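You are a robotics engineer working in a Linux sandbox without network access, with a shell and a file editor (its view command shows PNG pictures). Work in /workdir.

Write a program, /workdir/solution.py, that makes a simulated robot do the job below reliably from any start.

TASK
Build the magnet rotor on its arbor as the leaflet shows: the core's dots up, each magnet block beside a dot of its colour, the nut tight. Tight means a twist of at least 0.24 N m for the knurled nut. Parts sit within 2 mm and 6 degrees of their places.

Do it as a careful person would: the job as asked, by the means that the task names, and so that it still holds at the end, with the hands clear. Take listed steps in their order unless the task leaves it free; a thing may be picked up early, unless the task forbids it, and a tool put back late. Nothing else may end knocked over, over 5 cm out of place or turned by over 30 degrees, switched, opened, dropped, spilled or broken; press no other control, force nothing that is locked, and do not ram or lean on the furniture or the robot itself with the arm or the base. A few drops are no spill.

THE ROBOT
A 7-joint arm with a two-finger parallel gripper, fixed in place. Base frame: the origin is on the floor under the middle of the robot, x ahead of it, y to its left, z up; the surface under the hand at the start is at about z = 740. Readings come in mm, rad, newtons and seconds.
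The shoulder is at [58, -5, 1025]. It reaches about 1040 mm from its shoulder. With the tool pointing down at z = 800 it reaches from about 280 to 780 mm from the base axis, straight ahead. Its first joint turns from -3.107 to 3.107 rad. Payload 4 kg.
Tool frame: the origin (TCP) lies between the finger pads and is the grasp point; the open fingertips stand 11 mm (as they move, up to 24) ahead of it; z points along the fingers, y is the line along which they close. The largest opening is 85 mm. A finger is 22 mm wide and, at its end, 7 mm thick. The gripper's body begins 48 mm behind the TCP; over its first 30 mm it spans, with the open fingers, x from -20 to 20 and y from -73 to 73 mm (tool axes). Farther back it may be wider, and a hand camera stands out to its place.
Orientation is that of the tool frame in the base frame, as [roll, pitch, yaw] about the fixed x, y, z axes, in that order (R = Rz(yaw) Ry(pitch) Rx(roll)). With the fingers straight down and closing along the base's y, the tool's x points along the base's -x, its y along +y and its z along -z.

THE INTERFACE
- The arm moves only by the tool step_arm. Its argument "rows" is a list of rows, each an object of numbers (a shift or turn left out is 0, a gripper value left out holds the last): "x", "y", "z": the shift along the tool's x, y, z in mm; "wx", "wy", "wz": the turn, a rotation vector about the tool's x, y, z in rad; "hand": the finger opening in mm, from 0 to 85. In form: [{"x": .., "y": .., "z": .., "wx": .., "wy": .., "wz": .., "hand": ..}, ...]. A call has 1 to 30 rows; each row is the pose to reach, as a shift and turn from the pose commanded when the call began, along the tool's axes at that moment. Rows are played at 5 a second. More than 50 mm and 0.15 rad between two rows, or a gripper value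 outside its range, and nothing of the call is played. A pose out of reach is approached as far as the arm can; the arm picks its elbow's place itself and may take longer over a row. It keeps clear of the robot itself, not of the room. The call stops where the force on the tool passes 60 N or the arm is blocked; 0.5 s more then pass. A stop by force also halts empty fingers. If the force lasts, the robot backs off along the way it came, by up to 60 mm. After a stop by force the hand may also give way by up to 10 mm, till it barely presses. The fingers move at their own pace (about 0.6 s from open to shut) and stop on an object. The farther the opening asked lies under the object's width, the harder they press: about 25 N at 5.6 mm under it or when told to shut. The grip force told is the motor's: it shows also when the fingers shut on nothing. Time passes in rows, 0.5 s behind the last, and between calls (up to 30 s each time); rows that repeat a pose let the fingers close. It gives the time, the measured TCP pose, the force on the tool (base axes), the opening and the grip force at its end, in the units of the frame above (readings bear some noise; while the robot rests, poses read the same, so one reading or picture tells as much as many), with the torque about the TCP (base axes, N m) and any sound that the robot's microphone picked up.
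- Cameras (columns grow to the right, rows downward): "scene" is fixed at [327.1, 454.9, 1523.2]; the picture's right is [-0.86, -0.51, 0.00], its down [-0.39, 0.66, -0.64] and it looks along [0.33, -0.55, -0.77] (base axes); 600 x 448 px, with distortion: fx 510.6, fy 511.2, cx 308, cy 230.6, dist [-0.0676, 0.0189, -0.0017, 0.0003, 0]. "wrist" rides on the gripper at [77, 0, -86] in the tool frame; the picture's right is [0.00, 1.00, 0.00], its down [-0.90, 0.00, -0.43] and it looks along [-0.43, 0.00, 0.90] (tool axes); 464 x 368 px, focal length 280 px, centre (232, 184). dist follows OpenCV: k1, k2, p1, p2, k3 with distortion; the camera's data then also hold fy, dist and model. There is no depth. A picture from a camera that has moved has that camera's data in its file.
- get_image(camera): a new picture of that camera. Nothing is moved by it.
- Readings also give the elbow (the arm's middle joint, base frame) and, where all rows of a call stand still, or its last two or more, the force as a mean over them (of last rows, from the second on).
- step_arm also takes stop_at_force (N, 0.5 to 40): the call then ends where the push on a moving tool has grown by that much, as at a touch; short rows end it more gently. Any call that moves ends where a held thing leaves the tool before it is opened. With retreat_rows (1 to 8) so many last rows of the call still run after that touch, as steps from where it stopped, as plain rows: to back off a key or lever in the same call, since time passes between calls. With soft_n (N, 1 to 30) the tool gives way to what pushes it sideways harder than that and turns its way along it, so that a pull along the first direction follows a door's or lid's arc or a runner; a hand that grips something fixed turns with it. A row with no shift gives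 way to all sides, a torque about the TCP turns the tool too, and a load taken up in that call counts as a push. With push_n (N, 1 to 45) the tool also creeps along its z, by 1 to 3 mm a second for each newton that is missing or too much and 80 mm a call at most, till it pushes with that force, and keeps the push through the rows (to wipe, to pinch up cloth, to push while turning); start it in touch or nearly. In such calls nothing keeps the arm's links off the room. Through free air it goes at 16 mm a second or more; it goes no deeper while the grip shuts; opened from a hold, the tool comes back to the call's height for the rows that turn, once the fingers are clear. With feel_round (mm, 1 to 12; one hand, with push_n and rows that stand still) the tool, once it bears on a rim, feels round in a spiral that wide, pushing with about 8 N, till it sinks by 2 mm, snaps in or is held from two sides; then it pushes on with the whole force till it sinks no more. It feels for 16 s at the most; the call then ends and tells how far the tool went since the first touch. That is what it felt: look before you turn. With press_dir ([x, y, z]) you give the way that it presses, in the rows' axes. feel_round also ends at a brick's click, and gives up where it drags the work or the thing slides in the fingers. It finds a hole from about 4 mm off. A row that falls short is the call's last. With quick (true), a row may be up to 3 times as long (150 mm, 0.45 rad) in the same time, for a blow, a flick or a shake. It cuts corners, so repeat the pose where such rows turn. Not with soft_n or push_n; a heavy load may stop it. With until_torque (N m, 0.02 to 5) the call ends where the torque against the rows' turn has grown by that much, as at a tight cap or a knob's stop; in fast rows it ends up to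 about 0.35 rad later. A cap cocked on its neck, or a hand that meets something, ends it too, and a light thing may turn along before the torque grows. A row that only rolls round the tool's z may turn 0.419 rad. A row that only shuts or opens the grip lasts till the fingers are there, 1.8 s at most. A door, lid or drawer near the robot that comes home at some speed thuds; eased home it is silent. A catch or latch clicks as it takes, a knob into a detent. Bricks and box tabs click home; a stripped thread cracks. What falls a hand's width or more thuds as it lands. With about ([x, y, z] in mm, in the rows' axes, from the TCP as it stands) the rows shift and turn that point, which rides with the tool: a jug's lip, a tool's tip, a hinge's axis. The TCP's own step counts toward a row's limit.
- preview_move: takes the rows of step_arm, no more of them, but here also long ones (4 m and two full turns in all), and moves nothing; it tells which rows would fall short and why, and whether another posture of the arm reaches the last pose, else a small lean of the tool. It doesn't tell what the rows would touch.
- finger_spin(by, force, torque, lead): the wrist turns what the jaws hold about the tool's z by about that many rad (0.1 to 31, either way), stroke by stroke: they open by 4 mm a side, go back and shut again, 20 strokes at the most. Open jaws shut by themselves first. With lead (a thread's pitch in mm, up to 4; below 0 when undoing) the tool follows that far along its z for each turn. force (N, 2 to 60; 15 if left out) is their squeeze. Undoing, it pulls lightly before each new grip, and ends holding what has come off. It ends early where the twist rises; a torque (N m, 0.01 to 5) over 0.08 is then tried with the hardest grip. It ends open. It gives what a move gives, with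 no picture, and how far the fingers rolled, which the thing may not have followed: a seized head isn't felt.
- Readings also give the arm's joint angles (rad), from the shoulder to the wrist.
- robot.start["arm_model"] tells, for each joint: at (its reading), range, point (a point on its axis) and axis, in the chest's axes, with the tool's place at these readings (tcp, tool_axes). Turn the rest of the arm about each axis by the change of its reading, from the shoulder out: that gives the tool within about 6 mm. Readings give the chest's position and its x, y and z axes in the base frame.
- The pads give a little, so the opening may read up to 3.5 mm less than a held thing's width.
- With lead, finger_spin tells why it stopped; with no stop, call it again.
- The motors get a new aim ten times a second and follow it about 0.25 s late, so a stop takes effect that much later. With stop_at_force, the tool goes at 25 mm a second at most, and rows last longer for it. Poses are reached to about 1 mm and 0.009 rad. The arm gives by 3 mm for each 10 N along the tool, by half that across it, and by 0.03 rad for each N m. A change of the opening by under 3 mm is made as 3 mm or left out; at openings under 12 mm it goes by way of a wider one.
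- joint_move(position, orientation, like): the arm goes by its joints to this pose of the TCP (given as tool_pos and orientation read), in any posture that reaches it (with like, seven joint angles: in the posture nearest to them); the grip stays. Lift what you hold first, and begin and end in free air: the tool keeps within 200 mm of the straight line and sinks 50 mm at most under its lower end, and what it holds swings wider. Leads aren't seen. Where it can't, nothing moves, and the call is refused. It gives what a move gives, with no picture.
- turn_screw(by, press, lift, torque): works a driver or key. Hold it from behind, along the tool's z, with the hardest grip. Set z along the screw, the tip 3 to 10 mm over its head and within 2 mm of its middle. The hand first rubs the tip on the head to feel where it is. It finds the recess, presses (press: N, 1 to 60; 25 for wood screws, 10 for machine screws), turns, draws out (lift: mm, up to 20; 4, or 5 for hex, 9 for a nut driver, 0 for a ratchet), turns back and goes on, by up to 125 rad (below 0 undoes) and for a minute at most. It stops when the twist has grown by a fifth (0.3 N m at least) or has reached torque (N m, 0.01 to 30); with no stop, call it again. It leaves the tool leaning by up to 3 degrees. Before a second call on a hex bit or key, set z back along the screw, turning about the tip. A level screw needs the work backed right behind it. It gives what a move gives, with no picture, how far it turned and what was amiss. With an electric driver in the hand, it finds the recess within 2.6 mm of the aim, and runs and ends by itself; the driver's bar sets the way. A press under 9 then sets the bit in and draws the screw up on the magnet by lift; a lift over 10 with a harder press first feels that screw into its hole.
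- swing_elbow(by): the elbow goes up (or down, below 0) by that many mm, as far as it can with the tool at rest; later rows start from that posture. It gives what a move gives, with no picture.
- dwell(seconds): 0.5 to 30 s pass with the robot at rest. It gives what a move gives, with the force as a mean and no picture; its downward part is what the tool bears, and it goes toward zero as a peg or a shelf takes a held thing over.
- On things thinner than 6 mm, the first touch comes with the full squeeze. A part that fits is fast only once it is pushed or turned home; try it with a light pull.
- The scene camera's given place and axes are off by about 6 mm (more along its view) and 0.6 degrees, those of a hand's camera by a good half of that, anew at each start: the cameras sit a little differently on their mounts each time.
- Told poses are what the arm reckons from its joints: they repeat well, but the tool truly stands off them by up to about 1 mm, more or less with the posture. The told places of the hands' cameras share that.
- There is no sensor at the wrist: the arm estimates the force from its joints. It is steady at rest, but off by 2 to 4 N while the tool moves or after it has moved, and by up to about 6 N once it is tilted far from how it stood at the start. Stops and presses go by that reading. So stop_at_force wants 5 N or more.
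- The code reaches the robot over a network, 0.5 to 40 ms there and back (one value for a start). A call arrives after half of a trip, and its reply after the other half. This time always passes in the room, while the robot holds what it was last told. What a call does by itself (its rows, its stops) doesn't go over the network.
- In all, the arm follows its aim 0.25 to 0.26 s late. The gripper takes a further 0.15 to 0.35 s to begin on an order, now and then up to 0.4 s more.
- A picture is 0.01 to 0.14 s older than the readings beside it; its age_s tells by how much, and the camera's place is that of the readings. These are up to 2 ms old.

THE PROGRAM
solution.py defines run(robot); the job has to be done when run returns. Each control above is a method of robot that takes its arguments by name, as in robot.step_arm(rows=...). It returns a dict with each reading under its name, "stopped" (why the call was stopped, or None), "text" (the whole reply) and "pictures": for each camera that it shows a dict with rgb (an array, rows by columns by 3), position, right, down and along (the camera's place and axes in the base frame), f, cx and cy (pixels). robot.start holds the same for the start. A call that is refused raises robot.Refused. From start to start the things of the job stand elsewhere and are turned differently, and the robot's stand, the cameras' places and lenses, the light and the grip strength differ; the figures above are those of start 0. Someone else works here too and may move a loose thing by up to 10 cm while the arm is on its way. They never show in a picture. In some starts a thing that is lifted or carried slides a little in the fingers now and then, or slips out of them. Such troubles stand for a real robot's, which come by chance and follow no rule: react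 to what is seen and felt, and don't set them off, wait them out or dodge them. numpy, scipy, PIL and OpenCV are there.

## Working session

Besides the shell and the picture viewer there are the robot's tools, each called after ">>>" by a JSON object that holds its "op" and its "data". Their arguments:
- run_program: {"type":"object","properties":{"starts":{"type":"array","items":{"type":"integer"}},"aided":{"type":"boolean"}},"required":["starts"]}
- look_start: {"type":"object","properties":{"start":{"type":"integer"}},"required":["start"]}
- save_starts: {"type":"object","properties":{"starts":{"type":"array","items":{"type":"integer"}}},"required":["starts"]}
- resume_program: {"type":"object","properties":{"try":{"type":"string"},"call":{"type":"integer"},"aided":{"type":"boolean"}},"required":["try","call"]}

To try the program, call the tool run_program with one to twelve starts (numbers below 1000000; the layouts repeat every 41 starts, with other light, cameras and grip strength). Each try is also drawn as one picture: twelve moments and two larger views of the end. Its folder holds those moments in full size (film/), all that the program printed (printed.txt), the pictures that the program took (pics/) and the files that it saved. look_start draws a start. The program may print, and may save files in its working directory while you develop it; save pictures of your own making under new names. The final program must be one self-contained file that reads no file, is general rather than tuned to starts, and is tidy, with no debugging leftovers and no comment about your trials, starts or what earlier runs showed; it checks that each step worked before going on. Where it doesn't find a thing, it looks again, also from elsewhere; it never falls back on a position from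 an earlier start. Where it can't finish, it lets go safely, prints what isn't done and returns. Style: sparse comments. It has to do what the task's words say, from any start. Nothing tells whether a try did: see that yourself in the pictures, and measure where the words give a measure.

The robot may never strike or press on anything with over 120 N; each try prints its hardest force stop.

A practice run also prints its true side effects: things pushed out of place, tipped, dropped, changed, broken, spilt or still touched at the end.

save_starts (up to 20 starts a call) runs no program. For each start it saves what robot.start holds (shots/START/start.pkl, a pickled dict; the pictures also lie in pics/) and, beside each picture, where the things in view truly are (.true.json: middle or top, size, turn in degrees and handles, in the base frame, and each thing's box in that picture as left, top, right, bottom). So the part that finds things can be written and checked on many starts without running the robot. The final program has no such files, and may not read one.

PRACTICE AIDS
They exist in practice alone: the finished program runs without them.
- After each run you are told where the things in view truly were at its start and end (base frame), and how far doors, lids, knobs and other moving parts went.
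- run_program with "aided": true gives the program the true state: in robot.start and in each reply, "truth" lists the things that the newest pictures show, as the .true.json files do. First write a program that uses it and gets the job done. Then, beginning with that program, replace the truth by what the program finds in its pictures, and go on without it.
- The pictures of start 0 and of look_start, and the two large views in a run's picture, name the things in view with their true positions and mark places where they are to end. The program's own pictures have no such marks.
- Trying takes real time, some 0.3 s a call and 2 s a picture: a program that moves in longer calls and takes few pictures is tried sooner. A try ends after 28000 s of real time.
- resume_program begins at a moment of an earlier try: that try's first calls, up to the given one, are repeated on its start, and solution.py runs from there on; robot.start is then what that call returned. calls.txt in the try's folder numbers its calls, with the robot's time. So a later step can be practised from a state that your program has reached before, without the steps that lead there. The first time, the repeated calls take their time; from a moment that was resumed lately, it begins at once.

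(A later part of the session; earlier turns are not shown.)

View /workdir/pics/a.png

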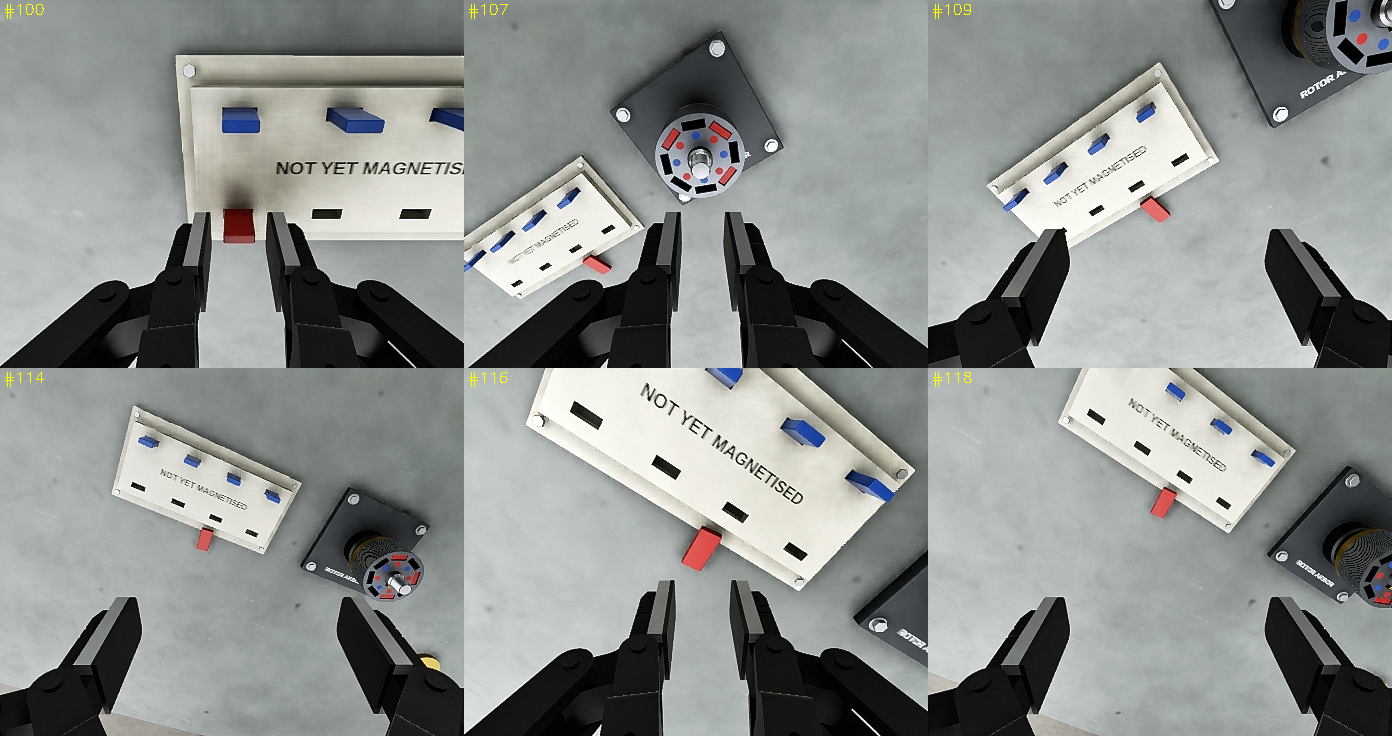

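>>> {"op": "run_program", "data": {"starts": [2,3,5,6,7,8,9,10,11,12,13,14], "aided": true}}

```text
start 2: the program ran to its end; ended at 444 s after 321 calls; force stops 0; side effects: none; picture: runs/014_start2/film.png
truly, at the start (base frame, mm): rotor core middle [652.0, -31.0, 755.0], turned -88.0 degrees; end ring middle [824.0, 258.0, 744.0], turned 73.0 degrees; end ring middle [797.0, 84.0, 744.0], turned -33.0 degrees; magnet block middle [655.0, 367.0, 759.0], turned 0.0 degrees; magnet block middle [705.0, 367.0, 759.0], turned 0.0 degrees; magnet block middle [655.0, 322.0, 759.0], turned 0.0 degrees; magnet block middle [705.0, 322.0, 759.0], turned 0.0 degrees; magnet block middle [655.0, 277.0, 759.0], turned 0.0 degrees; magnet block middle [705.0, 277.0, 759.0], turned 0.0 degrees; magnet block middle [655.0, 232.0, 759.0], turned 0.0 degrees; magnet block middle [705.0, 232.0, 759.0], turned 0.0 degrees; knurled nut middle [790.0, -10.0, 746.0], turned 48.0 degrees
truly, at the end (base frame, mm): rotor core middle [690.0, 100.0, 803.0], turned 178.0 degrees; end ring middle [824.0, 258.0, 744.0], turned 73.0 degrees; end ring middle [690.0, 100.0, 784.0], turned 179.0 degrees; magnet block middle [698.0, 79.0, 803.0], turned -69.0 degrees; magnet block middle [705.0, 367.0, 759.0], turned 0.0 degrees; magnet block middle [669.0, 92.0, 803.0], turned 20.0 degrees; magnet block middle [705.0, 322.0, 759.0], turned 0.0 degrees; magnet block middle [667.0, 175.0, 742.0], turned -104.0 degrees; magnet block middle [705.0, 277.0, 759.0], turned 0.0 degrees; magnet block middle [711.0, 107.0, 803.0], turned 21.0 degrees; magnet block middle [705.0, 232.0, 759.0], turned 0.0 degrees; knurled nut middle [790.0, -10.0, 746.0], turned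 48.0 degrees; leaflet middle [1026.0, 135.0, 873.0], turned -91.0 degrees
e[704 366 759]
== #274 381s let_go 
   #276 383s measure_core  -> <[689.4  99.6 802.5] y177.7 t0.0>
   #276 383s is_in red 63.00 -> False
   #279 note red[671 174 755] blue[704 232 759] blue[704 277 759] blue[704 321 759] blue[704 366 759]
   #279 385s plan_grasp red<[670.9 173.6 755.5] y135.8 t0.0> [2] -> (<[670.9 173.6 785.2] y-44.2 t0.0> True)
   #281 387s measure  -> None
   #283 note ring[822 258 743] blue[704 232 759] blue[704 277 759] blue[704 322 759] blue[704 366 759]
   #286 note ring[823 257 744] blue[704 232 759] blue[704 277 759] blue[704 321 759] blue[704 366 759]
== #286 391s sweep red
   #288 note ring[823 257 744] nut[789 -10 746] red[670 171 756] blue[705 321 759]
   #288 394s plan_grasp red<[670.4 171.4 755.5] y148.0 t0.0> [2] -> (<[670.4 171.4 785.2] y-32.0 t0.0> True)
   #290 398s measure  -> None
   #292 note ring[823 257 744] blue[704 232 759] blue[704 277 759] blue[704 322 759] blue[704 367 759]
   #295 note ring[823 257 744] red[672 172 755] blue[705 232 759] blue[705 277 759] blue[705 321 759] blue[705 366 759]
   #295 401s plan_grasp red<[672.1 172.2 755.5] y23.4 t0.1> [2] -> (<[656.2 165.3 785.7] y-156.6 t45.8> False)
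   #298 408s measure  -> None
   #301 note ring[823 257 743] blue[704 232 759] blue[704 276 759] blue[704 321 759] blue[705 366 759]
   #304 note ring[823 257 744] blue[704 232 759] blue[704 277 759] blue[704 322 759] blue[704 366 759]
== #304 418s sweep red
   #306 note ring[823 257 744] nut[789 -10 746] red[670 172 756] blue[705 321 759] blue[705 275 759]
   #306 421s plan_grasp red<[670.5 171.7 755.5] y145.2 t0.0> [2] -> (<[670.5 171.7 785.2] y-34.8 t0.0> True)
   #308 425s measure  -> None
   #310 note ring[823 257 743] blue[705 232 759] blue[704 277 759] blue[704 322 759] blue[705 366 759]
   #313 note ring[823 257 744] red[672 172 755] blue[704 232 759] blue[704 277 759] blue[704 321 759] blue[704 366 759]
   #313 428s plan_grasp red<[671.9 172.  755.5] y23.3 t0.1> [2] -> (<[655.9 165.2 785.7] y-156.7 t45.8> False)
   #316 435s measure  -> None
   #319 note ring[823 257 743] blue[704 232 759] blue[704 277 759] blue[704 322 759] blue[705 366 759]
== #319 443s let_go 
   #321 444s measure_core  -> <[689.6  99.7 802.5] y177.7 t0.0>
   #321 444s is_in red 63.00 -> False
!! #321 444s build red 63.00 TROUBLE the red block was not where it had been seen
Stopped: the red block was not where it had been seen. Not done: red block, blue block, blue block, blue block, blue block, end ring, nut.
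cpu 35 calls 322 pics 128

start 3: the program ran to its end; ended at 515 s after 215 calls; force stops 0; side effects: none; picture: runs/014_start3/film.png
truly, at the start (base frame, mm): rotor core middle [765.0, 5.0, 755.0], turned -147.0 degrees; end ring middle [537.0, -62.0, 744.0], turned 111.0 degrees; end ring middle [685.0, -216.0, 744.0], turned -154.0 degrees; magnet block middle [605.0, 318.0, 759.0], turned 0.0 degrees; magnet block middle [655.0, 318.0, 759.0], turned 0.0 degrees; magnet block middle [605.0, 273.0, 759.0], turned 0.0 degrees; magnet block middle [655.0, 273.0, 759.0], turned 0.0 degrees; magnet block middle [605.0, 228.0, 759.0], turned 0.0 degrees; magnet block middle [655.0, 228.0, 759.0], turned 0.0 degrees; magnet block middle [605.0, 183.0, 759.0], turned 0.0 degrees; magnet block middle [655.0, 183.0, 759.0], turned 0.0 degrees; knurled nut middle [771.0, -200.0, 746.0], turned 4.0 degrees
truly, at the end (base frame, mm): rotor core middle [640.0, 50.0, 803.0], turned 179.0 degrees; end ring middle [640.0, 50.0, 784.0], turned 178.0 degrees; end ring middle [640.0, 50.0, 822.0], turned 179.0 degrees; knurled nut middle [640.0, 50.0, 832.0], turned 167.0 degrees; leaflet middle [958.0, 26.0, 873.0], turned -96.0 degrees
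   #146 216s measure_grip  -> <[-0.3 -0.2 30.4] y-0.0 t0.3>
   #146 216s measure_core  -> <[640.1  50.3 803. ] y-179.5 t0.0>
   #148 222s feel  -> -0.08
   #152 225s measure_core  -> <[640.2  50.3 803. ] y-179.7 t0.0>
   #152 225s is_in blue 63.00 -> True
== #152 225s build blue 63.00
   #152 225s plan_grasp blue<[654.5 317.9 759.1] y0.1 t0.0> [2] -> (<[654.5 317.9 788.8] y0.1 t0.0> True)
   #154 229s measure  -> <[654.7 318.1 759.1] y0.1 t0.1>
   #156 231s feel  -> 0.53
   #157 231s measure  -> <[654.5 317.9 759. ] y0.1 t0.1>
   #161 238s measure_grip  -> <[ 0.  -0.2 29.8] y-0.1 t0.5>
   #161 238s measure_core  -> <[640.3  50.4 803. ] y-179.8 t0.0>
   #163 243s feel  -> 0.29
   #167 247s measure_core  -> <[640.3  50.8 803. ] y-179.7 t0.0>
   #167 247s is_in blue 63.00 -> True
== #167 247s build ring 82.00
   #167 247s plan_grasp ring<[ 685.7 -215.6  743.9] y-154.8 t0.1> [1] -> (<[ 685.7 -215.6  761.8] y25.2 t0.0> True)
   #169 250s measure  -> <[ 685.6 -215.9  745. ] y-153.3 t0.1>
   #171 253s feel  -> -0.27
   #172 253s measure  -> <[ 685.5 -215.8  744.8] y-153.2 t0.1>
   route <[ 685.7 -216.   778.9] y25.3 t0.0> <[640.2  50.4 874.1] y-1.4 t0.1> top 915.0 len 434.0
   #177 262s measure_grip  -> <[-0.5  0.  18.3] y178.3 t0.2>
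   #179 266s feel  -> 4.20
   #183 270s measure_on_shaft  -> <[640.6  50.4 823.2] y-180.0 t0.3>
   #183 270s is_in ring 82.00 -> True
== #183 270s build nut 92.00
== #184 270s sweep nut
   #186 note nut[772 -200 746]
   #186 273s plan_grasp nut<[ 771.8 -199.7  746. ] y-0.0 t0.0> [12] -> (<[ 773.  -200.1  766.5] y-20.0 t6.9> False)
   #188 276s measure  -> <[ 771.7 -199.9  745.8] y0.0 t0.0>
   #190 279s feel  -> -0.66
   #191 279s measure  -> <[ 771.6 -199.8  745.5] y0.0 t0.1>
== #193 282s set_down 
   route <[ 773.2 -200.4  782.2] y-20.0 t6.9> <[ 762.1 -110.3  786.4] y-20.0 t6.7> top 820.0 len 149.0
   #195 288s feel  -> 7.44
   #197 291s plan_grasp nut<[ 760.1 -109.6  746.1] y0.0 t0.0> [12] -> (<[ 760.1 -109.6  765.4] y0.0 t0.0> True)
   #199 293s measure  -> <[ 760.8 -109.7  746. ] y0.0 t0.0>
   #201 296s feel  -> 0.12
   #202 296s measure  -> <[ 760.5 -109.7  745.7] y0.0 t0.1>
   #206 303s measure_grip  -> <[-1.5 -0.  21. ] y0.2 t0.1>
   #208 306s feel  -> 8.69
   #212 finger_spin STOP the twist at the wrist rose to the torque asked for [640.2, 50.6, 856.6] 47.2
   #215 514s measure_on_shaft  -> <[639.9  50.6 831.4] y-180.0 t0.6>
   #215 514s is_in nut 92.00 -> True
The rotor is built and its nut is tight.
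cpu 8 calls 216 pics 59

start 5: the program ran to its end; ended at 85 s after 48 calls; force stops 0; side effects: none; picture: runs/014_start5/film.png
truly, at the start (base frame, mm): rotor core middle [704.0, -156.0, 755.0], turned 134.0 degrees; end ring middle [753.0, 83.0, 744.0], turned -106.0 degrees; end ring middle [586.0, -75.0, 744.0], turned -56.0 degrees; magnet block middle [605.0, 317.0, 759.0], turned 0.0 degrees; magnet block middle [655.0, 317.0, 759.0], turned 0.0 degrees; magnet block middle [605.0, 272.0, 759.0], turned 0.0 degrees; magnet block middle [655.0, 272.0, 759.0], turned 0.0 degrees; magnet block middle [605.0, 227.0, 759.0], turned 0.0 degrees; magnet block middle [655.0, 227.0, 759.0], turned 0.0 degrees; magnet block middle [605.0, 182.0, 759.0], turned 0.0 degrees; magnet block middle [655.0, 182.0, 759.0], turned 0.0 degrees; knurled nut middle [527.0, -166.0, 746.0], turned 162.0 degrees
truly, at the end (base frame, mm): rotor core middle [704.0, -156.0, 755.0], turned 134.0 degrees; end ring middle [640.0, 50.0, 784.0], turned -179.0 degrees; end ring middle [640.0, 50.0, 792.0], turned 180.0 degrees; magnet block middle [605.0, 317.0, 759.0], turned 0.0 degrees; magnet block middle [655.0, 317.0, 759.0], turned 0.0 degrees; magnet block middle [605.0, 272.0, 759.0], turned 0.0 degrees; magnet block middle [605.0, 227.0, 759.0], turned 0.0 degrees; magnet block middle [605.0, 182.0, 759.0], turned 0.0 degrees; magnet block middle [655.0, 182.0, 759.0], turned 0.0 degrees; knurled nut middle [527.0, -166.0, 746.0], turned 162.0 degrees; leaflet middle [947.0, 31.0, 873.0], turned -80.0 degrees
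.95))
   #12 22s key_direction  -> 3.14
   #12 22s measure_leaflet  -> <[854.   18.8 739.8] y-169.7 t0.0>
   #12 note ring[587 -75 745] ring[753 84 744] red[605 182 759] red[605 227 759] red[605 272 759] red[605 317 759] blue[655 182 759] blue[655 227 759]
   #12 note ring[753 84 745] ring[587 -75 745] red[605 182 759] red[605 227 759] red[605 272 759] blue[655 182 759]
   #12 note ring[587 -75 744] ring[753 83 744] core[705 -156 755] nut[528 -166 746] red[604 182 759] blue[655 182 759]
   #12 note ring[753 84 744] ring[587 -75 744] nut[528 -166 746] red[605 182 759]
   #15 note red[605 317 759] red[605 272 759] red[605 227 759] red[605 182 759] blue[655 317 759] blue[655 272 759] blue[655 227 759] blue[655 182 759]
== #15 28s build ring 44.00
   #15 28s plan_grasp ring<[753.   83.6 744.2] y-105.8 t0.0> [1] -> (<[753.   83.6 762.1] y24.2 t0.0> True)
   #17 31s measure  -> <[753.5  83.5 744.9] y-105.8 t0.1>
   #19 34s feel  -> 0.66
   #20 34s measure  -> <[753.4  83.6 744.9] y-105.8 t0.0>
   route <[753.6  83.5 779. ] y24.2 t0.0> <[640.7  49.5 874.9] y-49.8 t0.2> top 915.0 len 280.0
   #25 43s measure_grip  -> <[-0.7 -0.  19.5] y130.4 t0.1>
   #28 50s feel  -> 4.70
   #32 55s measure_on_shaft  -> <[640.6  49.8 785.7] y-179.8 t0.4>
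   #32 55s is_in ring 44.00 -> False
   #32 55s plan_grasp ring<[586.7 -75.  744. ] y-56.2 t0.1> [1] -> (<[586.7 -75.  761.9] y103.8 t0.0> True)
   #35 61s measure  -> <[586.2 -74.9 744.7] y-57.3 t0.1>
   #37 64s feel  -> -0.51
   #38 64s measure  -> <[586.3 -74.9 744.5] y-57.1 t0.2>
   route <[586.3 -74.9 778.5] y103.8 t0.0> <[640.2  50.  873.3] y-19.0 t0.2> top 914.0 len 299.0
   #43 74s measure_grip  -> <[ 0.  -0.  17.5] y160.9 t0.2>
   #46 81s feel  -> 12.54
   #47 step_arm STOP stopped in row 4: the held thing left the tool; the commanded pose is now the measured one [639.8, 50.0, 831.7] 16.0
== #47 83s let_go 
   #48 step_arm STOP stopped in row 6: the arm was blocked (hand on something outside); the commanded pose is now the measured one [640.2, 50.0, 831.8] 16.0
!! #48 85s let_go  TROUBLE the arm did not get there (stopped in row 6: the arm was blocked (hand on something outside); the commanded pose is now the measured one)
Stopped: the arm did not get there (stopped in row 6: the arm was blocked (hand on something outside); the commanded pose is now the measured one). Not done: end ring, core, red block, red block, red block, red block, blue block, blue block, blue block, blue block, end ring, nut.
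cpu 6 calls 49 pics 14

start 6: the program ran to its end; ended at 411 s after 305 calls; force stops 0; side effects: none; picture: runs/014_start6/film.png
truly, at the start (base frame, mm): rotor core middle [665.0, -139.0, 755.0], turned -110.0 degrees; end ring middle [440.0, 97.0, 744.0], turned -146.0 degrees; end ring middle [521.0, -175.0, 744.0], turned -15.0 degrees; magnet block middle [605.0, 268.0, 759.0], turned 0.0 degrees; magnet block middle [655.0, 268.0, 759.0], turned 0.0 degrees; magnet block middle [605.0, 223.0, 759.0], turned 0.0 degrees; magnet block middle [655.0, 223.0, 759.0], turned 0.0 degrees; magnet block middle [605.0, 178.0, 759.0], turned 0.0 degrees; magnet block middle [655.0, 178.0, 759.0], turned 0.0 degrees; magnet block middle [605.0, 133.0, 759.0], turned 0.0 degrees; magnet block middle [655.0, 133.0, 759.0], turned 0.0 degrees; knurled nut middle [738.0, -290.0, 746.0], turned -139.0 degrees
truly, at the end (base frame, mm): rotor core middle [640.0, 0.0, 803.0], turned -180.0 degrees; end ring middle [440.0, 97.0, 744.0], turned -146.0 degrees; end ring middle [640.0, 0.0, 784.0], turned -180.0 degrees; magnet block middle [538.0, -40.0, 742.0], turned 73.0 degrees; magnet block middle [655.0, 268.0, 759.0], turned 0.0 degrees; magnet block middle [648.0, -20.0, 803.0], turned -67.0 degrees; magnet block middle [655.0, 223.0, 759.0], turned 0.0 degrees; magnet block middle [619.0, -9.0, 803.0], turned 23.0 degrees; magnet block middle [655.0, 178.0, 759.0], turned 0.0 degrees; magnet block middle [660.0, 9.0, 803.0], turned 23.0 degrees; magnet block middle [655.0, 133.0, 759.0], turned 0.0 degrees; leaflet middle [956.0, -78.0, 873.0], turned -94.0 degrees
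]
   #234 note 
   #236 note blue[657 222 759]
   #238 note ring[442 98 744] blue[656 268 759] blue[656 223 759]
   #240 note ring[442 99 745] blue[656 222 759]
   #242 note ring[441 97 744]
   #244 note ring[441 95 745]
   #246 note 
   #248 note nut[738 -291 746]
   #250 note nut[738 -291 746]
== #250 346s let_go 
   #252 349s measure_core  -> <[640.3  -0.7 803.2] y-179.8 t0.0>
   #252 349s is_in red 63.00 -> False
   #255 note ring[442 96 744]
== #255 351s sweep red
   #257 note blue[656 266 760] blue[656 221 760]
   #259 note ring[442 98 744] blue[656 267 759] blue[656 222 759] blue[656 177 759] blue[656 132 759]
   #261 note ring[442 97 744] red[539 -39 756]
   #261 359s plan_grasp red<[538.8 -38.7 755.5] y63.9 t0.0> [2] -> (<[538.8 -38.7 785.2] y63.9 t0.0> True)
   #263 362s measure  -> None
   #265 note ring[442 96 744] red[539 -40 756]
   #265 364s plan_grasp red<[539.  -40.5 755.5] y116.1 t0.1> [2] -> (<[539.  -40.5 785.2] y-63.9 t0.0> True)
   #268 370s measure  -> None
   #270 note ring[442 96 744] blue[655 130 759]
   #273 note ring[442 96 744] blue[655 131 759] blue[655 175 759]
== #273 374s sweep red
   #275 note blue[657 266 760] blue[657 221 760]
   #277 note ring[442 97 744] blue[656 267 759] blue[656 222 759] blue[656 177 759] blue[656 132 759]
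   #279 note ring[442 97 744] red[539 -39 756]
   #279 383s plan_grasp red<[538.9 -38.7 755.5] y58.5 t0.0> [2] -> (<[538.9 -38.7 785.2] y58.5 t0.0> True)
   #281 386s measure  -> None
   #283 note ring[441 96 744]
   #286 note ring[441 96 744]
== #286 390s sweep red
   #288 note blue[657 266 759] blue[657 221 760]
   #290 note ring[442 98 744] blue[656 267 759] blue[656 222 759] blue[656 177 759] blue[656 132 759]
   #292 note ring[442 97 744] red[539 -39 756]
   #292 398s plan_grasp red<[538.9 -38.7 755.5] y62.7 t0.0> [2] -> (<[538.9 -38.7 785.2] y62.7 t0.0> True)
   #294 401s measure  -> None
   #296 note ring[441 96 744]
   #299 note ring[442 96 744] red[539 -40 756]
   #299 405s plan_grasp red<[539.  -39.6 755.5] y37.0 t0.0> [2] -> (<[538.3 -40.2 785.6] y37.0 t2.3> True)
   #301 408s measure  -> None
   #303 note ring[441 96 744]
== #303 409s let_go 
   #305 411s measure_core  -> <[640.2  -0.8 803.2] y-179.8 t0.0>
   #305 411s is_in red 63.00 -> False
!! #305 411s build red 63.00 TROUBLE the red block was not where it had been seen
Stopped: the red block was not where it had been seen. Not done: red block, blue block, blue block, blue block, blue block, end ring, nut.
cpu 41 calls 306 pics 135

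start 7: the program ran to its end; ended at 596 s after 213 calls; force stops 0; side effects: none; picture: runs/014_start7/film.png
truly, at the start (base frame, mm): rotor core middle [663.0, -163.0, 755.0], turned -12.0 degrees; end ring middle [462.0, -7.0, 744.0], turned 43.0 degrees; end ring middle [754.0, 83.0, 744.0], turned 177.0 degrees; magnet block middle [605.0, 267.0, 759.0], turned 0.0 degrees; magnet block middle [655.0, 267.0, 759.0], turned 0.0 degrees; magnet block middle [605.0, 222.0, 759.0], turned 0.0 degrees; magnet block middle [655.0, 222.0, 759.0], turned 0.0 degrees; magnet block middle [605.0, 177.0, 759.0], turned 0.0 degrees; magnet block middle [655.0, 177.0, 759.0], turned 0.0 degrees; magnet block middle [605.0, 132.0, 759.0], turned 0.0 degrees; magnet block middle [655.0, 132.0, 759.0], turned 0.0 degrees; knurled nut middle [542.0, -198.0, 746.0], turned 95.0 degrees
truly, at the end (base frame, mm): rotor core middle [640.0, 0.0, 803.0], turned 180.0 degrees; end ring middle [640.0, 0.0, 784.0], turned 179.0 degrees; end ring middle [640.0, 0.0, 822.0], turned -179.0 degrees; knurled nut middle [640.0, 0.0, 832.0], turned 112.0 degrees; leaflet middle [934.0, -29.0, 873.0], turned -92.0 degrees
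39.9  -0.3 802.5] y-179.8 t0.0>
   #143 219s feel  -> 0.27
   #147 222s measure_core  -> <[639.8   0.  802.5] y-179.9 t0.0>
   #147 222s is_in blue 63.00 -> True
== #147 222s build blue 63.00
   #147 222s plan_grasp blue<[654.9 222.  759.1] y180.0 t0.0> [4] -> (<[654.9 222.  788.8] y-0.0 t0.0> True)
   #149 225s measure  -> <[654.7 222.  759. ] y180.0 t0.0>
   #151 228s feel  -> 0.06
   #152 228s measure  -> <[655.  222.1 759. ] y180.0 t0.0>
   #156 234s measure_grip  -> <[-0.4 -0.2 29.9] y179.8 t0.3>
   #156 234s measure_core  -> <[640.   -0.7 802.5] y-179.9 t0.0>
   #158 239s feel  -> -0.32
   #162 243s measure_core  -> <[639.9  -0.4 802.5] y-179.9 t0.0>
   #162 243s is_in blue 63.00 -> True
== #162 243s build blue 63.00
   #162 243s plan_grasp blue<[655.1 266.7 759.1] y180.0 t0.0> [2] -> (<[655.1 266.7 788.8] y-0.0 t0.0> True)
   #164 246s measure  -> <[655.3 267.2 759.1] y180.0 t0.0>
   #166 249s feel  -> 0.04
   #167 249s measure  -> <[654.9 267.3 759. ] y180.0 t0.0>
   #171 256s measure_grip  -> <[-0.2 -0.  29.9] y-179.9 t0.4>
   #171 256s measure_core  -> <[640.   -0.3 802.5] y-180.0 t0.0>
   #173 260s feel  -> -0.22
   #177 265s measure_core  -> <[640.   -0.6 802.5] y-180.0 t0.0>
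   #177 265s is_in blue 63.00 -> True
== #177 265s build ring 82.00
   #179 note ring[742 19 744]
   #179 267s plan_grasp ring<[742.1  18.7 744. ] y177.2 t0.1> [1] -> (<[742.1  18.7 761.9] y-2.8 t0.0> True)
   #181 270s measure  -> <[742.2  18.5 744.4] y174.7 t0.2>
   #183 273s feel  -> 0.42
   #184 273s measure  -> <[742.2  18.3 744.1] y174.5 t0.2>
   route <[742.1  18.4 778.4] y-2.9 t0.0> <[640.2  -0.3 874.3] y2.4 t0.3> top 915.0 len 267.0
   #188 280s measure_grip  -> <[-0.6  0.1 18.6] y-177.9 t0.6>
   #190 284s feel  -> 3.70
   #194 288s measure_on_shaft  -> <[640.6  -0.3 823.3] y180.0 t0.3>
   #194 288s is_in ring 82.00 -> True
== #194 288s build nut 92.00
   #194 288s plan_grasp nut<[ 542.3 -198.2  746.1] y-0.0 t0.0> [12] -> (<[ 542.3 -198.2  765.3] y-30.0 t0.0> True)
   #196 290s measure  -> <[ 542.4 -198.2  746. ] y0.0 t0.1>
   #198 293s feel  -> 0.14
   #199 293s measure  -> <[ 542.  -197.9  745.4] y-0.0 t0.0>
   #203 300s measure_grip  -> <[-1.6  0.  21.5] y-30.0 t0.5>
   #205 304s feel  -> 5.34
   #210 finger_spin STOP the twist at the wrist rose to the torque asked for [639.4, 0.6, 853.2] 46.4
   #213 596s measure_on_shaft  -> <[639.8  -0.3 830.8] y180.0 t0.3>
   #213 596s is_in nut 92.00 -> True
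The rotor is built and its nut is tight.
cpu 8 calls 214 pics 59

start 8: the program ran to its end; ended at 229 s after 165 calls; force stops 0; side effects: none; picture: runs/014_start8/film.png
truly, at the start (base frame, mm): rotor core middle [721.0, -141.0, 755.0], turned -24.0 degrees; end ring middle [498.0, -256.0, 744.0], turned 75.0 degrees; end ring middle [452.0, -4.0, 744.0], turned -138.0 degrees; magnet block middle [605.0, 317.0, 759.0], turned 0.0 degrees; magnet block middle [655.0, 317.0, 759.0], turned 0.0 degrees; magnet block middle [605.0, 272.0, 759.0], turned 0.0 degrees; magnet block middle [655.0, 272.0, 759.0], turned 0.0 degrees; magnet block middle [605.0, 227.0, 759.0], turned 0.0 degrees; magnet block middle [655.0, 227.0, 759.0], turned 0.0 degrees; magnet block middle [605.0, 182.0, 759.0], turned 0.0 degrees; magnet block middle [655.0, 182.0, 759.0], turned 0.0 degrees; knurled nut middle [720.0, -267.0, 746.0], turned 110.0 degrees
truly, at the end (base frame, mm): 
  #68 note 
   #70 note ring[498 -257 745]
   #72 note ring[499 -257 745] nut[720 -268 747]
   #74 note 
== #74 111s let_go 
   #76 114s measure_on_shaft  -> None
   #76 114s is_in core 63.00 -> False
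== #77 114s sweep core
   #79 note blue[659 313 756] blue[655 271 760] blue[655 227 760]
   #81 note red[606 317 760] red[606 272 760] red[606 227 760] red[606 182 760] blue[656 317 760] blue[656 272 760] blue[656 227 760] blue[655 182 760]
   #83 note red[605 182 760]
   #85 note ring[498 -256 745]
   #87 note nut[720 -268 747] red[606 180 760]
   #89 note 
   #91 note blue[656 272 760]
   #93 note red[606 317 760] red[606 273 760] red[606 228 760] blue[656 317 760] blue[656 272 760]
   #95 note red[605 318 760] red[605 273 760] red[605 228 760] red[605 184 760] blue[655 273 760]
   #97 note 
   #99 note 
   #101 note ring[498 -257 745]
   #103 note ring[498 -257 745] nut[720 -268 747]
   #105 note 
== #105 150s let_go 
   #107 153s measure_on_shaft  -> None
   #107 153s is_in core 63.00 -> False
== #108 153s sweep core
   #110 note blue[663 310 756] blue[656 272 760] blue[656 227 760]
   #112 note red[606 317 760] red[606 272 760] red[606 227 760] red[606 182 760] blue[656 316 760] blue[656 272 760] blue[656 227 760] blue[656 182 760]
   #114 note red[605 182 760]
   #116 note ring[498 -256 745]
   #118 note nut[720 -268 747] red[606 180 760]
   #120 note 
   #122 note blue[656 272 760]
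   #124 note red[606 317 760] red[606 273 760] red[606 228 760] blue[656 317 760] blue[656 273 760]
   #126 note red[605 317 760] red[605 272 760] red[605 228 760] red[605 183 760] blue[654 272 760]
   #128 note 
   #130 note 
   #132 note ring[497 -257 744]
   #134 note ring[499 -257 745] nut[720 -269 747]
   #136 note 
== #136 190s let_go 
   #138 193s measure_on_shaft  -> None
   #138 193s is_in core 63.00 -> False
== #139 193s sweep core
   #141 note red[608 315 760] blue[661 312 756] blue[657 270 760]
   #144 note red[605 182 760]
   #146 note ring[497 -256 745]
   #148 note nut[720 -268 747] red[607 179 760]
   #150 note 
   #155 note 
   #157 note 
   #159 note ring[498 -257 745]
   #161 note ring[499 -257 745] nut[720 -269 747]
   #163 note 
== #163 226s let_go 
   #165 229s measure_on_shaft  -> None
   #165 229s is_in core 63.00 -> False
!! #165 229s build core 63.00 TROUBLE no core was found
Stopped: no core was found. Not done: core, red block, red block, red block, red block, blue block, blue block, blue block, blue block, end ring, nut.
cpu 27 calls 166 pics 75

start 9: the program ran to its end; ended at 492 s after 212 calls; force stops 0; side effects: none; picture: runs/014_start9/film.png
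truly, at the start (base frame, mm): rotor core middle [600.0, -12.0, 755.0], turned -96.0 degrees; end ring middle [731.0, -33.0, 744.0], turned 156.0 degrees; end ring middle [505.0, -102.0, 744.0], turned -104.0 degrees; magnet block middle [605.0, 368.0, 759.0], turned 0.0 degrees; magnet block middle [655.0, 368.0, 759.0], turned 0.0 degrees; magnet block middle [605.0, 323.0, 759.0], turned 0.0 degrees; magnet block middle [655.0, 323.0, 759.0], turned 0.0 degrees; magnet block middle [605.0, 278.0, 759.0], turned 0.0 degrees; magnet block middle [655.0, 278.0, 759.0], turned 0.0 degrees; magnet block middle [605.0, 233.0, 759.0], turned 0.0 degrees; magnet block middle [655.0, 233.0, 759.0], turned 0.0 degrees; knurled nut middle [699.0, -136.0, 746.0], turned 65.0 degrees
truly, at the end (base frame, mm): rotor core middle [640.0, 100.0, 803.0], turned -180.0 degrees; end ring middle [640.0, 100.0, 784.0], turned -179.0 degrees; end ring middle [640.0, 100.0, 822.0], turned 180.0 degrees; knurled nut middle [640.0, 100.0, 832.0], turned 85.0 degrees; leaflet middle [931.0, 97.0, 873.0], turned -82.0 degrees
 29.7] y-0.0 t0.8>
   #146 214s measure_core  -> <[639.4  99.6 802. ] y179.2 t0.0>
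   #148 219s feel  -> 0.11
   #152 223s measure_core  -> <[640.2  99.2 802. ] y179.3 t0.0>
   #152 223s is_in blue 63.00 -> True
== #152 223s build blue 63.00
   #152 223s plan_grasp blue<[654.3 367.  758.3] y0.0 t0.0> [2] -> (<[654.3 367.  788. ] y0.0 t0.0> True)
   #154 226s measure  -> <[654.7 367.  758.3] y0.0 t0.0>
   #156 229s feel  -> 0.11
   #157 229s measure  -> <[654.3 367.4 758.3] y0.0 t0.1>
   #161 235s measure_grip  -> <[ 0.  -0.2 29.9] y0.1 t0.5>
   #161 235s measure_core  -> <[639.3  98.  802. ] y179.3 t0.0>
   #163 239s feel  -> 17.18
   #164 step_arm STOP stopped in row 3: it sank and bears again, or is held from two sides; the commanded pose is now the measured one [631.1, 81.3, 853.5] 14.0
   #168 249s measure_core  -> <[639.4  99.7 802. ] y179.1 t0.0>
   #168 249s is_in blue 63.00 -> True
== #168 249s build ring 82.00
   #168 249s plan_grasp ring<[ 504.9 -102.8  743.1] y-102.2 t0.0> [1] -> (<[ 504.9 -102.8  761. ] y77.8 t0.0> True)
   #170 252s measure  -> <[ 505.  -102.2  744.1] y-103.7 t0.2>
   #172 255s feel  -> 0.09
   #173 255s measure  -> None
== #173 255s let_go 
   #177 261s measure_on_shaft  -> None
   #177 261s is_in ring 82.00 -> False
   #179 note ring[569 -66 744]
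   #179 263s plan_grasp ring<[569.3 -66.4 744. ] y-102.8 t0.0> [1] -> (<[569.3 -66.4 761.9] y77.2 t0.0> True)
   #181 265s measure  -> <[569.7 -66.1 744.3] y-102.8 t0.1>
   #183 268s feel  -> 0.29
   #184 268s measure  -> <[569.4 -66.  744.2] y-102.8 t0.2>
   route <[569.7 -66.2 778.3] y77.2 t0.0> <[639.2  99.7 873.9] y-0.2 t0.1> top 914.0 len 343.0
   #189 278s measure_grip  -> <[ 0.3  0.  18.9] y179.4 t0.4>
   #191 281s feel  -> 4.16
   #195 286s measure_on_shaft  -> <[640.2  99.8 822.7] y-180.0 t0.3>
   #195 286s is_in ring 82.00 -> True
== #195 286s build nut 92.00
   #195 286s plan_grasp nut<[ 698.6 -136.9  745.2] y-0.0 t0.0> [12] -> (<[ 698.6 -136.9  764.5] y-20.0 t0.0> True)
   #197 288s measure  -> <[ 698.7 -136.5  745.4] y0.0 t0.1>
   #199 291s feel  -> -0.32
   #200 291s measure  -> <[ 699.2 -136.4  745.9] y0.0 t0.0>
   #204 298s measure_grip  -> <[-0.7 -0.  19.5] y-19.9 t0.3>
   #206 301s feel  -> 7.30
   #209 finger_spin STOP the twist at the wrist rose to the torque asked for [639.3, 99.6, 852.3] 46.5
   #212 492s measure_on_shaft  -> <[639.7  99.8 830.9] y-180.0 t0.1>
   #212 492s is_in nut 92.00 -> True
The rotor is built and its nut is tight.
cpu 8 calls 213 pics 59

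start 10: the program ran to its end; ended at 558 s after 289 calls; force stops 0; side effects: none; picture: runs/014_start10/film.png
truly, at the start (base frame, mm): rotor core middle [618.0, -18.0, 755.0], turned 150.0 degrees; end ring middle [724.0, -23.0, 744.0], turned 120.0 degrees; end ring middle [507.0, -181.0, 744.0], turned -84.0 degrees; magnet block middle [605.0, 367.0, 759.0], turned 0.0 degrees; magnet block middle [655.0, 367.0, 759.0], turned 0.0 degrees; magnet block middle [605.0, 322.0, 759.0], turned 0.0 degrees; magnet block middle [655.0, 322.0, 759.0], turned 0.0 degrees; magnet block middle [605.0, 277.0, 759.0], turned 0.0 degrees; magnet block middle [655.0, 277.0, 759.0], turned 0.0 degrees; magnet block middle [605.0, 232.0, 759.0], turned 0.0 degrees; magnet block middle [655.0, 232.0, 759.0], turned 0.0 degrees; knurled nut middle [824.0, -149.0, 746.0], turned -79.0 degrees
truly, at the end (base frame, mm): rotor core middle [640.0, 100.0, 803.0], turned -179.0 degrees; end ring middle [640.0, 100.0, 822.0], turned -179.0 degrees; end ring middle [640.0, 100.0, 784.0], turned -180.0 degrees; knurled nut middle [640.0, 100.0, 834.0], turned 97.0 degrees; leaflet middle [938.0, 166.0, 873.0], turned -93.0 degrees
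803. ] y-179.6 t0.0>
   #177 275s feel  -> 0.01
   #181 279s measure_core  -> <[640.4 100.2 803. ] y-179.6 t0.0>
   #181 279s is_in blue 63.00 -> True
== #181 279s build ring 82.00
   #183 note ring[724 -22 745] nut[825 -148 747]
   #183 281s plan_grasp ring<[724.  -21.6 744.7] y122.9 t0.0> [1] -> (<[724.  -21.6 762.6] y-57.1 t0.0> True)
   #185 286s measure  -> <[723.7 -22.  745.1] y121.8 t0.1>
   #187 289s feel  -> -0.43
   #188 289s measure  -> <[723.9 -22.2 745.2] y121.6 t0.0>
   route <[723.6 -22.1 779. ] y-57.1 t0.0> <[640.9 100.8 874.5] y1.5 t0.1> top 916.0 len 312.0
   #193 298s measure_grip  -> <[-0.1 -0.  18.2] y-178.5 t0.3>
   #195 301s feel  -> 2.54
   #199 305s measure_on_shaft  -> <[641.1 101.  824.2] y-180.0 t0.1>
   #199 305s is_in ring 82.00 -> True
== #199 305s build nut 92.00
   #199 305s plan_grasp nut<[ 825.4 -147.6  746.7] y0.0 t0.0> [12] -> (<[ 826.6 -147.8  768. ] y-10.0 t13.8> False)
   #201 308s measure  -> <[ 825.3 -148.3  746.8] y0.0 t0.0>
   #203 311s feel  -> 0.13
   #204 311s measure  -> <[ 825.3 -148.4  747.1] y-0.0 t0.0>
== #206 314s set_down 
   route <[ 826.5 -148.5  784.2] y-10.0 t13.7> <[762.1   0.7 788. ] y-10.0 t13.8> top 823.0 len 223.0
   #208 321s feel  -> 8.09
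   #210 324s plan_grasp nut<[761.2   0.8 746.7] y0.0 t0.0> [12] -> (<[761.2   0.8 766. ] y20.0 t0.0> True)
   #212 326s measure  -> <[761.4   1.1 746.7] y-0.0 t0.0>
   #214 329s feel  -> -0.42
   #215 329s measure  -> <[761.5   1.1 746.4] y0.0 t0.0>
   #219 335s measure_grip  -> <[-1.1 -0.  20.4] y19.7 t0.1>
   #221 339s feel  -> 9.72
   #224 finger_spin STOP the grip shut on nothing [643.4, 99.0, 867.7] 0.0
   #227 481s measure_on_shaft  -> <[641.1 100.5 835.2] y-180.0 t0.1>
   #227 481s is_in nut 92.00 -> False
== #228 481s sweep nut
   #230 note 
   #232 note 
   #234 note 
   #236 note 
   #238 note 
   #240 note 
   #242 note 
   #244 note 
   #246 note 
   #248 note 
   #250 note 
   #252 note 
   #254 note 
   #256 note 
== #256 516s let_go 
   #258 520s measure_on_shaft  -> <[640.9 100.6 834.8] y-180.0 t0.2>
   #258 520s is_in nut 92.00 -> False
== #259 520s sweep nut
   #261 note 
   #263 note 
   #265 note 
   #267 note 
   #269 note 
   #271 note 
   #273 note 
   #275 note 
   #277 note 
   #279 note 
   #281 note 
   #283 note 
   #285 note 
   #287 note 
== #287 555s let_go 
   #289 558s measure_on_shaft  -> <[641.2 100.7 834.5] y-180.0 t0.1>
   #289 558s is_in nut 92.00 -> True
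The rotor is built and its nut is tight.
cpu 18 calls 290 pics 93

start 11: the program ran to its end; ended at 397 s after 273 calls; force stops 0; side effects: none; picture: runs/014_start11/film.png
truly, at the start (base frame, mm): rotor core middle [549.0, 430.0, 755.0], turned 28.0 degrees; end ring middle [803.0, 213.0, 744.0], turned -6.0 degrees; end ring middle [717.0, 429.0, 744.0], turned -28.0 degrees; magnet block middle [695.0, -17.0, 759.0], turned -180.0 degrees; magnet block middle [645.0, -17.0, 759.0], turned -180.0 degrees; magnet block middle [695.0, 28.0, 759.0], turned -180.0 degrees; magnet block middle [645.0, 28.0, 759.0], turned -180.0 degrees; magnet block middle [695.0, 73.0, 759.0], turned -180.0 degrees; magnet block middle [645.0, 73.0, 759.0], turned -180.0 degrees; magnet block middle [695.0, 118.0, 759.0], turned -180.0 degrees; magnet block middle [645.0, 118.0, 759.0], turned -180.0 degrees; knurled nut middle [432.0, 527.0, 746.0], turned 16.0 degrees; leaflet middle [465.0, 150.0, 873.0], turned 90.0 degrees
truly, at the end (base frame, mm): rotor core middle [660.0, 250.0, 803.0], turned 0.0 degrees; end ring middle [660.0, 250.0, 784.0], turned 1.0 degrees; end ring middle [660.0, 250.0, 822.0], turned 0.0 degrees; knurled nut middle [432.0, 527.0, 746.0], turned 16.0 degrees; leaflet middle [465.0, 150.0, 873.0], turned 90.0 degrees
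03 305s build ring 82.00
   #205 note ring[640 392 743] nut[432 527 746]
   #205 307s plan_grasp ring<[640.5 391.8 743. ] y-42.2 t0.0> [1] -> (<[640.5 391.8 760.9] y-42.2 t0.0> True)
   #207 309s measure  -> <[640.1 392.1 743.3] y-41.0 t0.2>
   #209 312s feel  -> -0.46
   #210 312s measure  -> <[640.7 391.8 744.3] y-41.3 t0.4>
   route <[640.2 392.1 777.1] y-42.3 t0.0> <[658.9 250.3 872.8] y-1.0 t0.6> top 915.0 len 310.0
   #214 320s measure_grip  -> <[ 0.8 -0.1 16. ] y-0.8 t0.6>
   #216 324s feel  -> 4.56
   #220 328s measure_on_shaft  -> <[659.9 250.7 822.3] y0.0 t0.2>
   #220 328s is_in ring 82.00 -> True
== #220 328s build nut 92.00
   #220 328s plan_grasp nut<[431.5 526.5 746.2] y0.0 t0.0> [12] -> (<[431.5 526.5 765.4] y50.0 t0.0> True)
   #222 331s measure  -> <[431.1 526.6 746. ] y0.0 t0.0>
   #224 334s feel  -> -0.48
   #225 334s measure  -> None
== #225 334s let_go 
   #229 341s measure_on_shaft  -> None
   #229 341s is_in nut 92.00 -> False
   #231 note nut[431 527 746]
   #231 344s plan_grasp nut<[431.1 526.7 746.1] y-0.0 t0.0> [12] -> (<[431.1 526.7 765.4] y50.0 t0.0> True)
   #233 345s measure  -> <[431.2 526.6 745.9] y0.0 t0.0>
   #235 348s feel  -> -0.43
   #236 348s measure  -> None
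== #236 348s let_go 
   #240 354s measure_on_shaft  -> None
   #240 354s is_in nut 92.00 -> False
   #242 note nut[431 527 746]
   #242 358s plan_grasp nut<[431.3 526.7 746.1] y-0.0 t0.0> [12] -> (<[431.3 526.7 765.4] y50.0 t0.0> True)
   #244 359s measure  -> <[431.1 526.6 745.9] y0.0 t0.0>
   #246 362s feel  -> 0.09
   #247 362s measure  -> None
== #247 362s let_go 
   #251 369s measure_on_shaft  -> None
   #251 369s is_in nut 92.00 -> False
   #253 note nut[431 527 746]
   #253 372s plan_grasp nut<[431.3 526.8 746.1] y-0.0 t0.0> [12] -> (<[431.3 526.8 765.4] y50.0 t0.0> True)
   #255 373s measure  -> <[431.3 526.5 745.9] y0.0 t0.0>
   #257 376s feel  -> -0.03
   #258 376s measure  -> None
== #258 376s let_go 
   #262 383s measure_on_shaft  -> None
   #262 383s is_in nut 92.00 -> False
   #264 note nut[431 526 746]
   #264 386s plan_grasp nut<[431.1 526.5 746.1] y-0.0 t0.0> [12] -> (<[431.1 526.5 765.4] y50.0 t0.0> True)
   #266 388s measure  -> <[431.3 526.7 745.9] y0.0 t0.0>
   #268 390s feel  -> 0.06
   #269 390s measure  -> None
== #269 390s let_go 
   #273 397s measure_on_shaft  -> None
   #273 397s is_in nut 92.00 -> False
!! #273 397s build nut 92.00 TROUBLE the nut has been moved
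Stopped: the nut has been moved. Not done: nut.
cpu 10 calls 274 pics 78

start 12: the program ran to its end; ended at 323 s after 212 calls; force stops 0; side effects: none; picture: runs/014_start12/film.png
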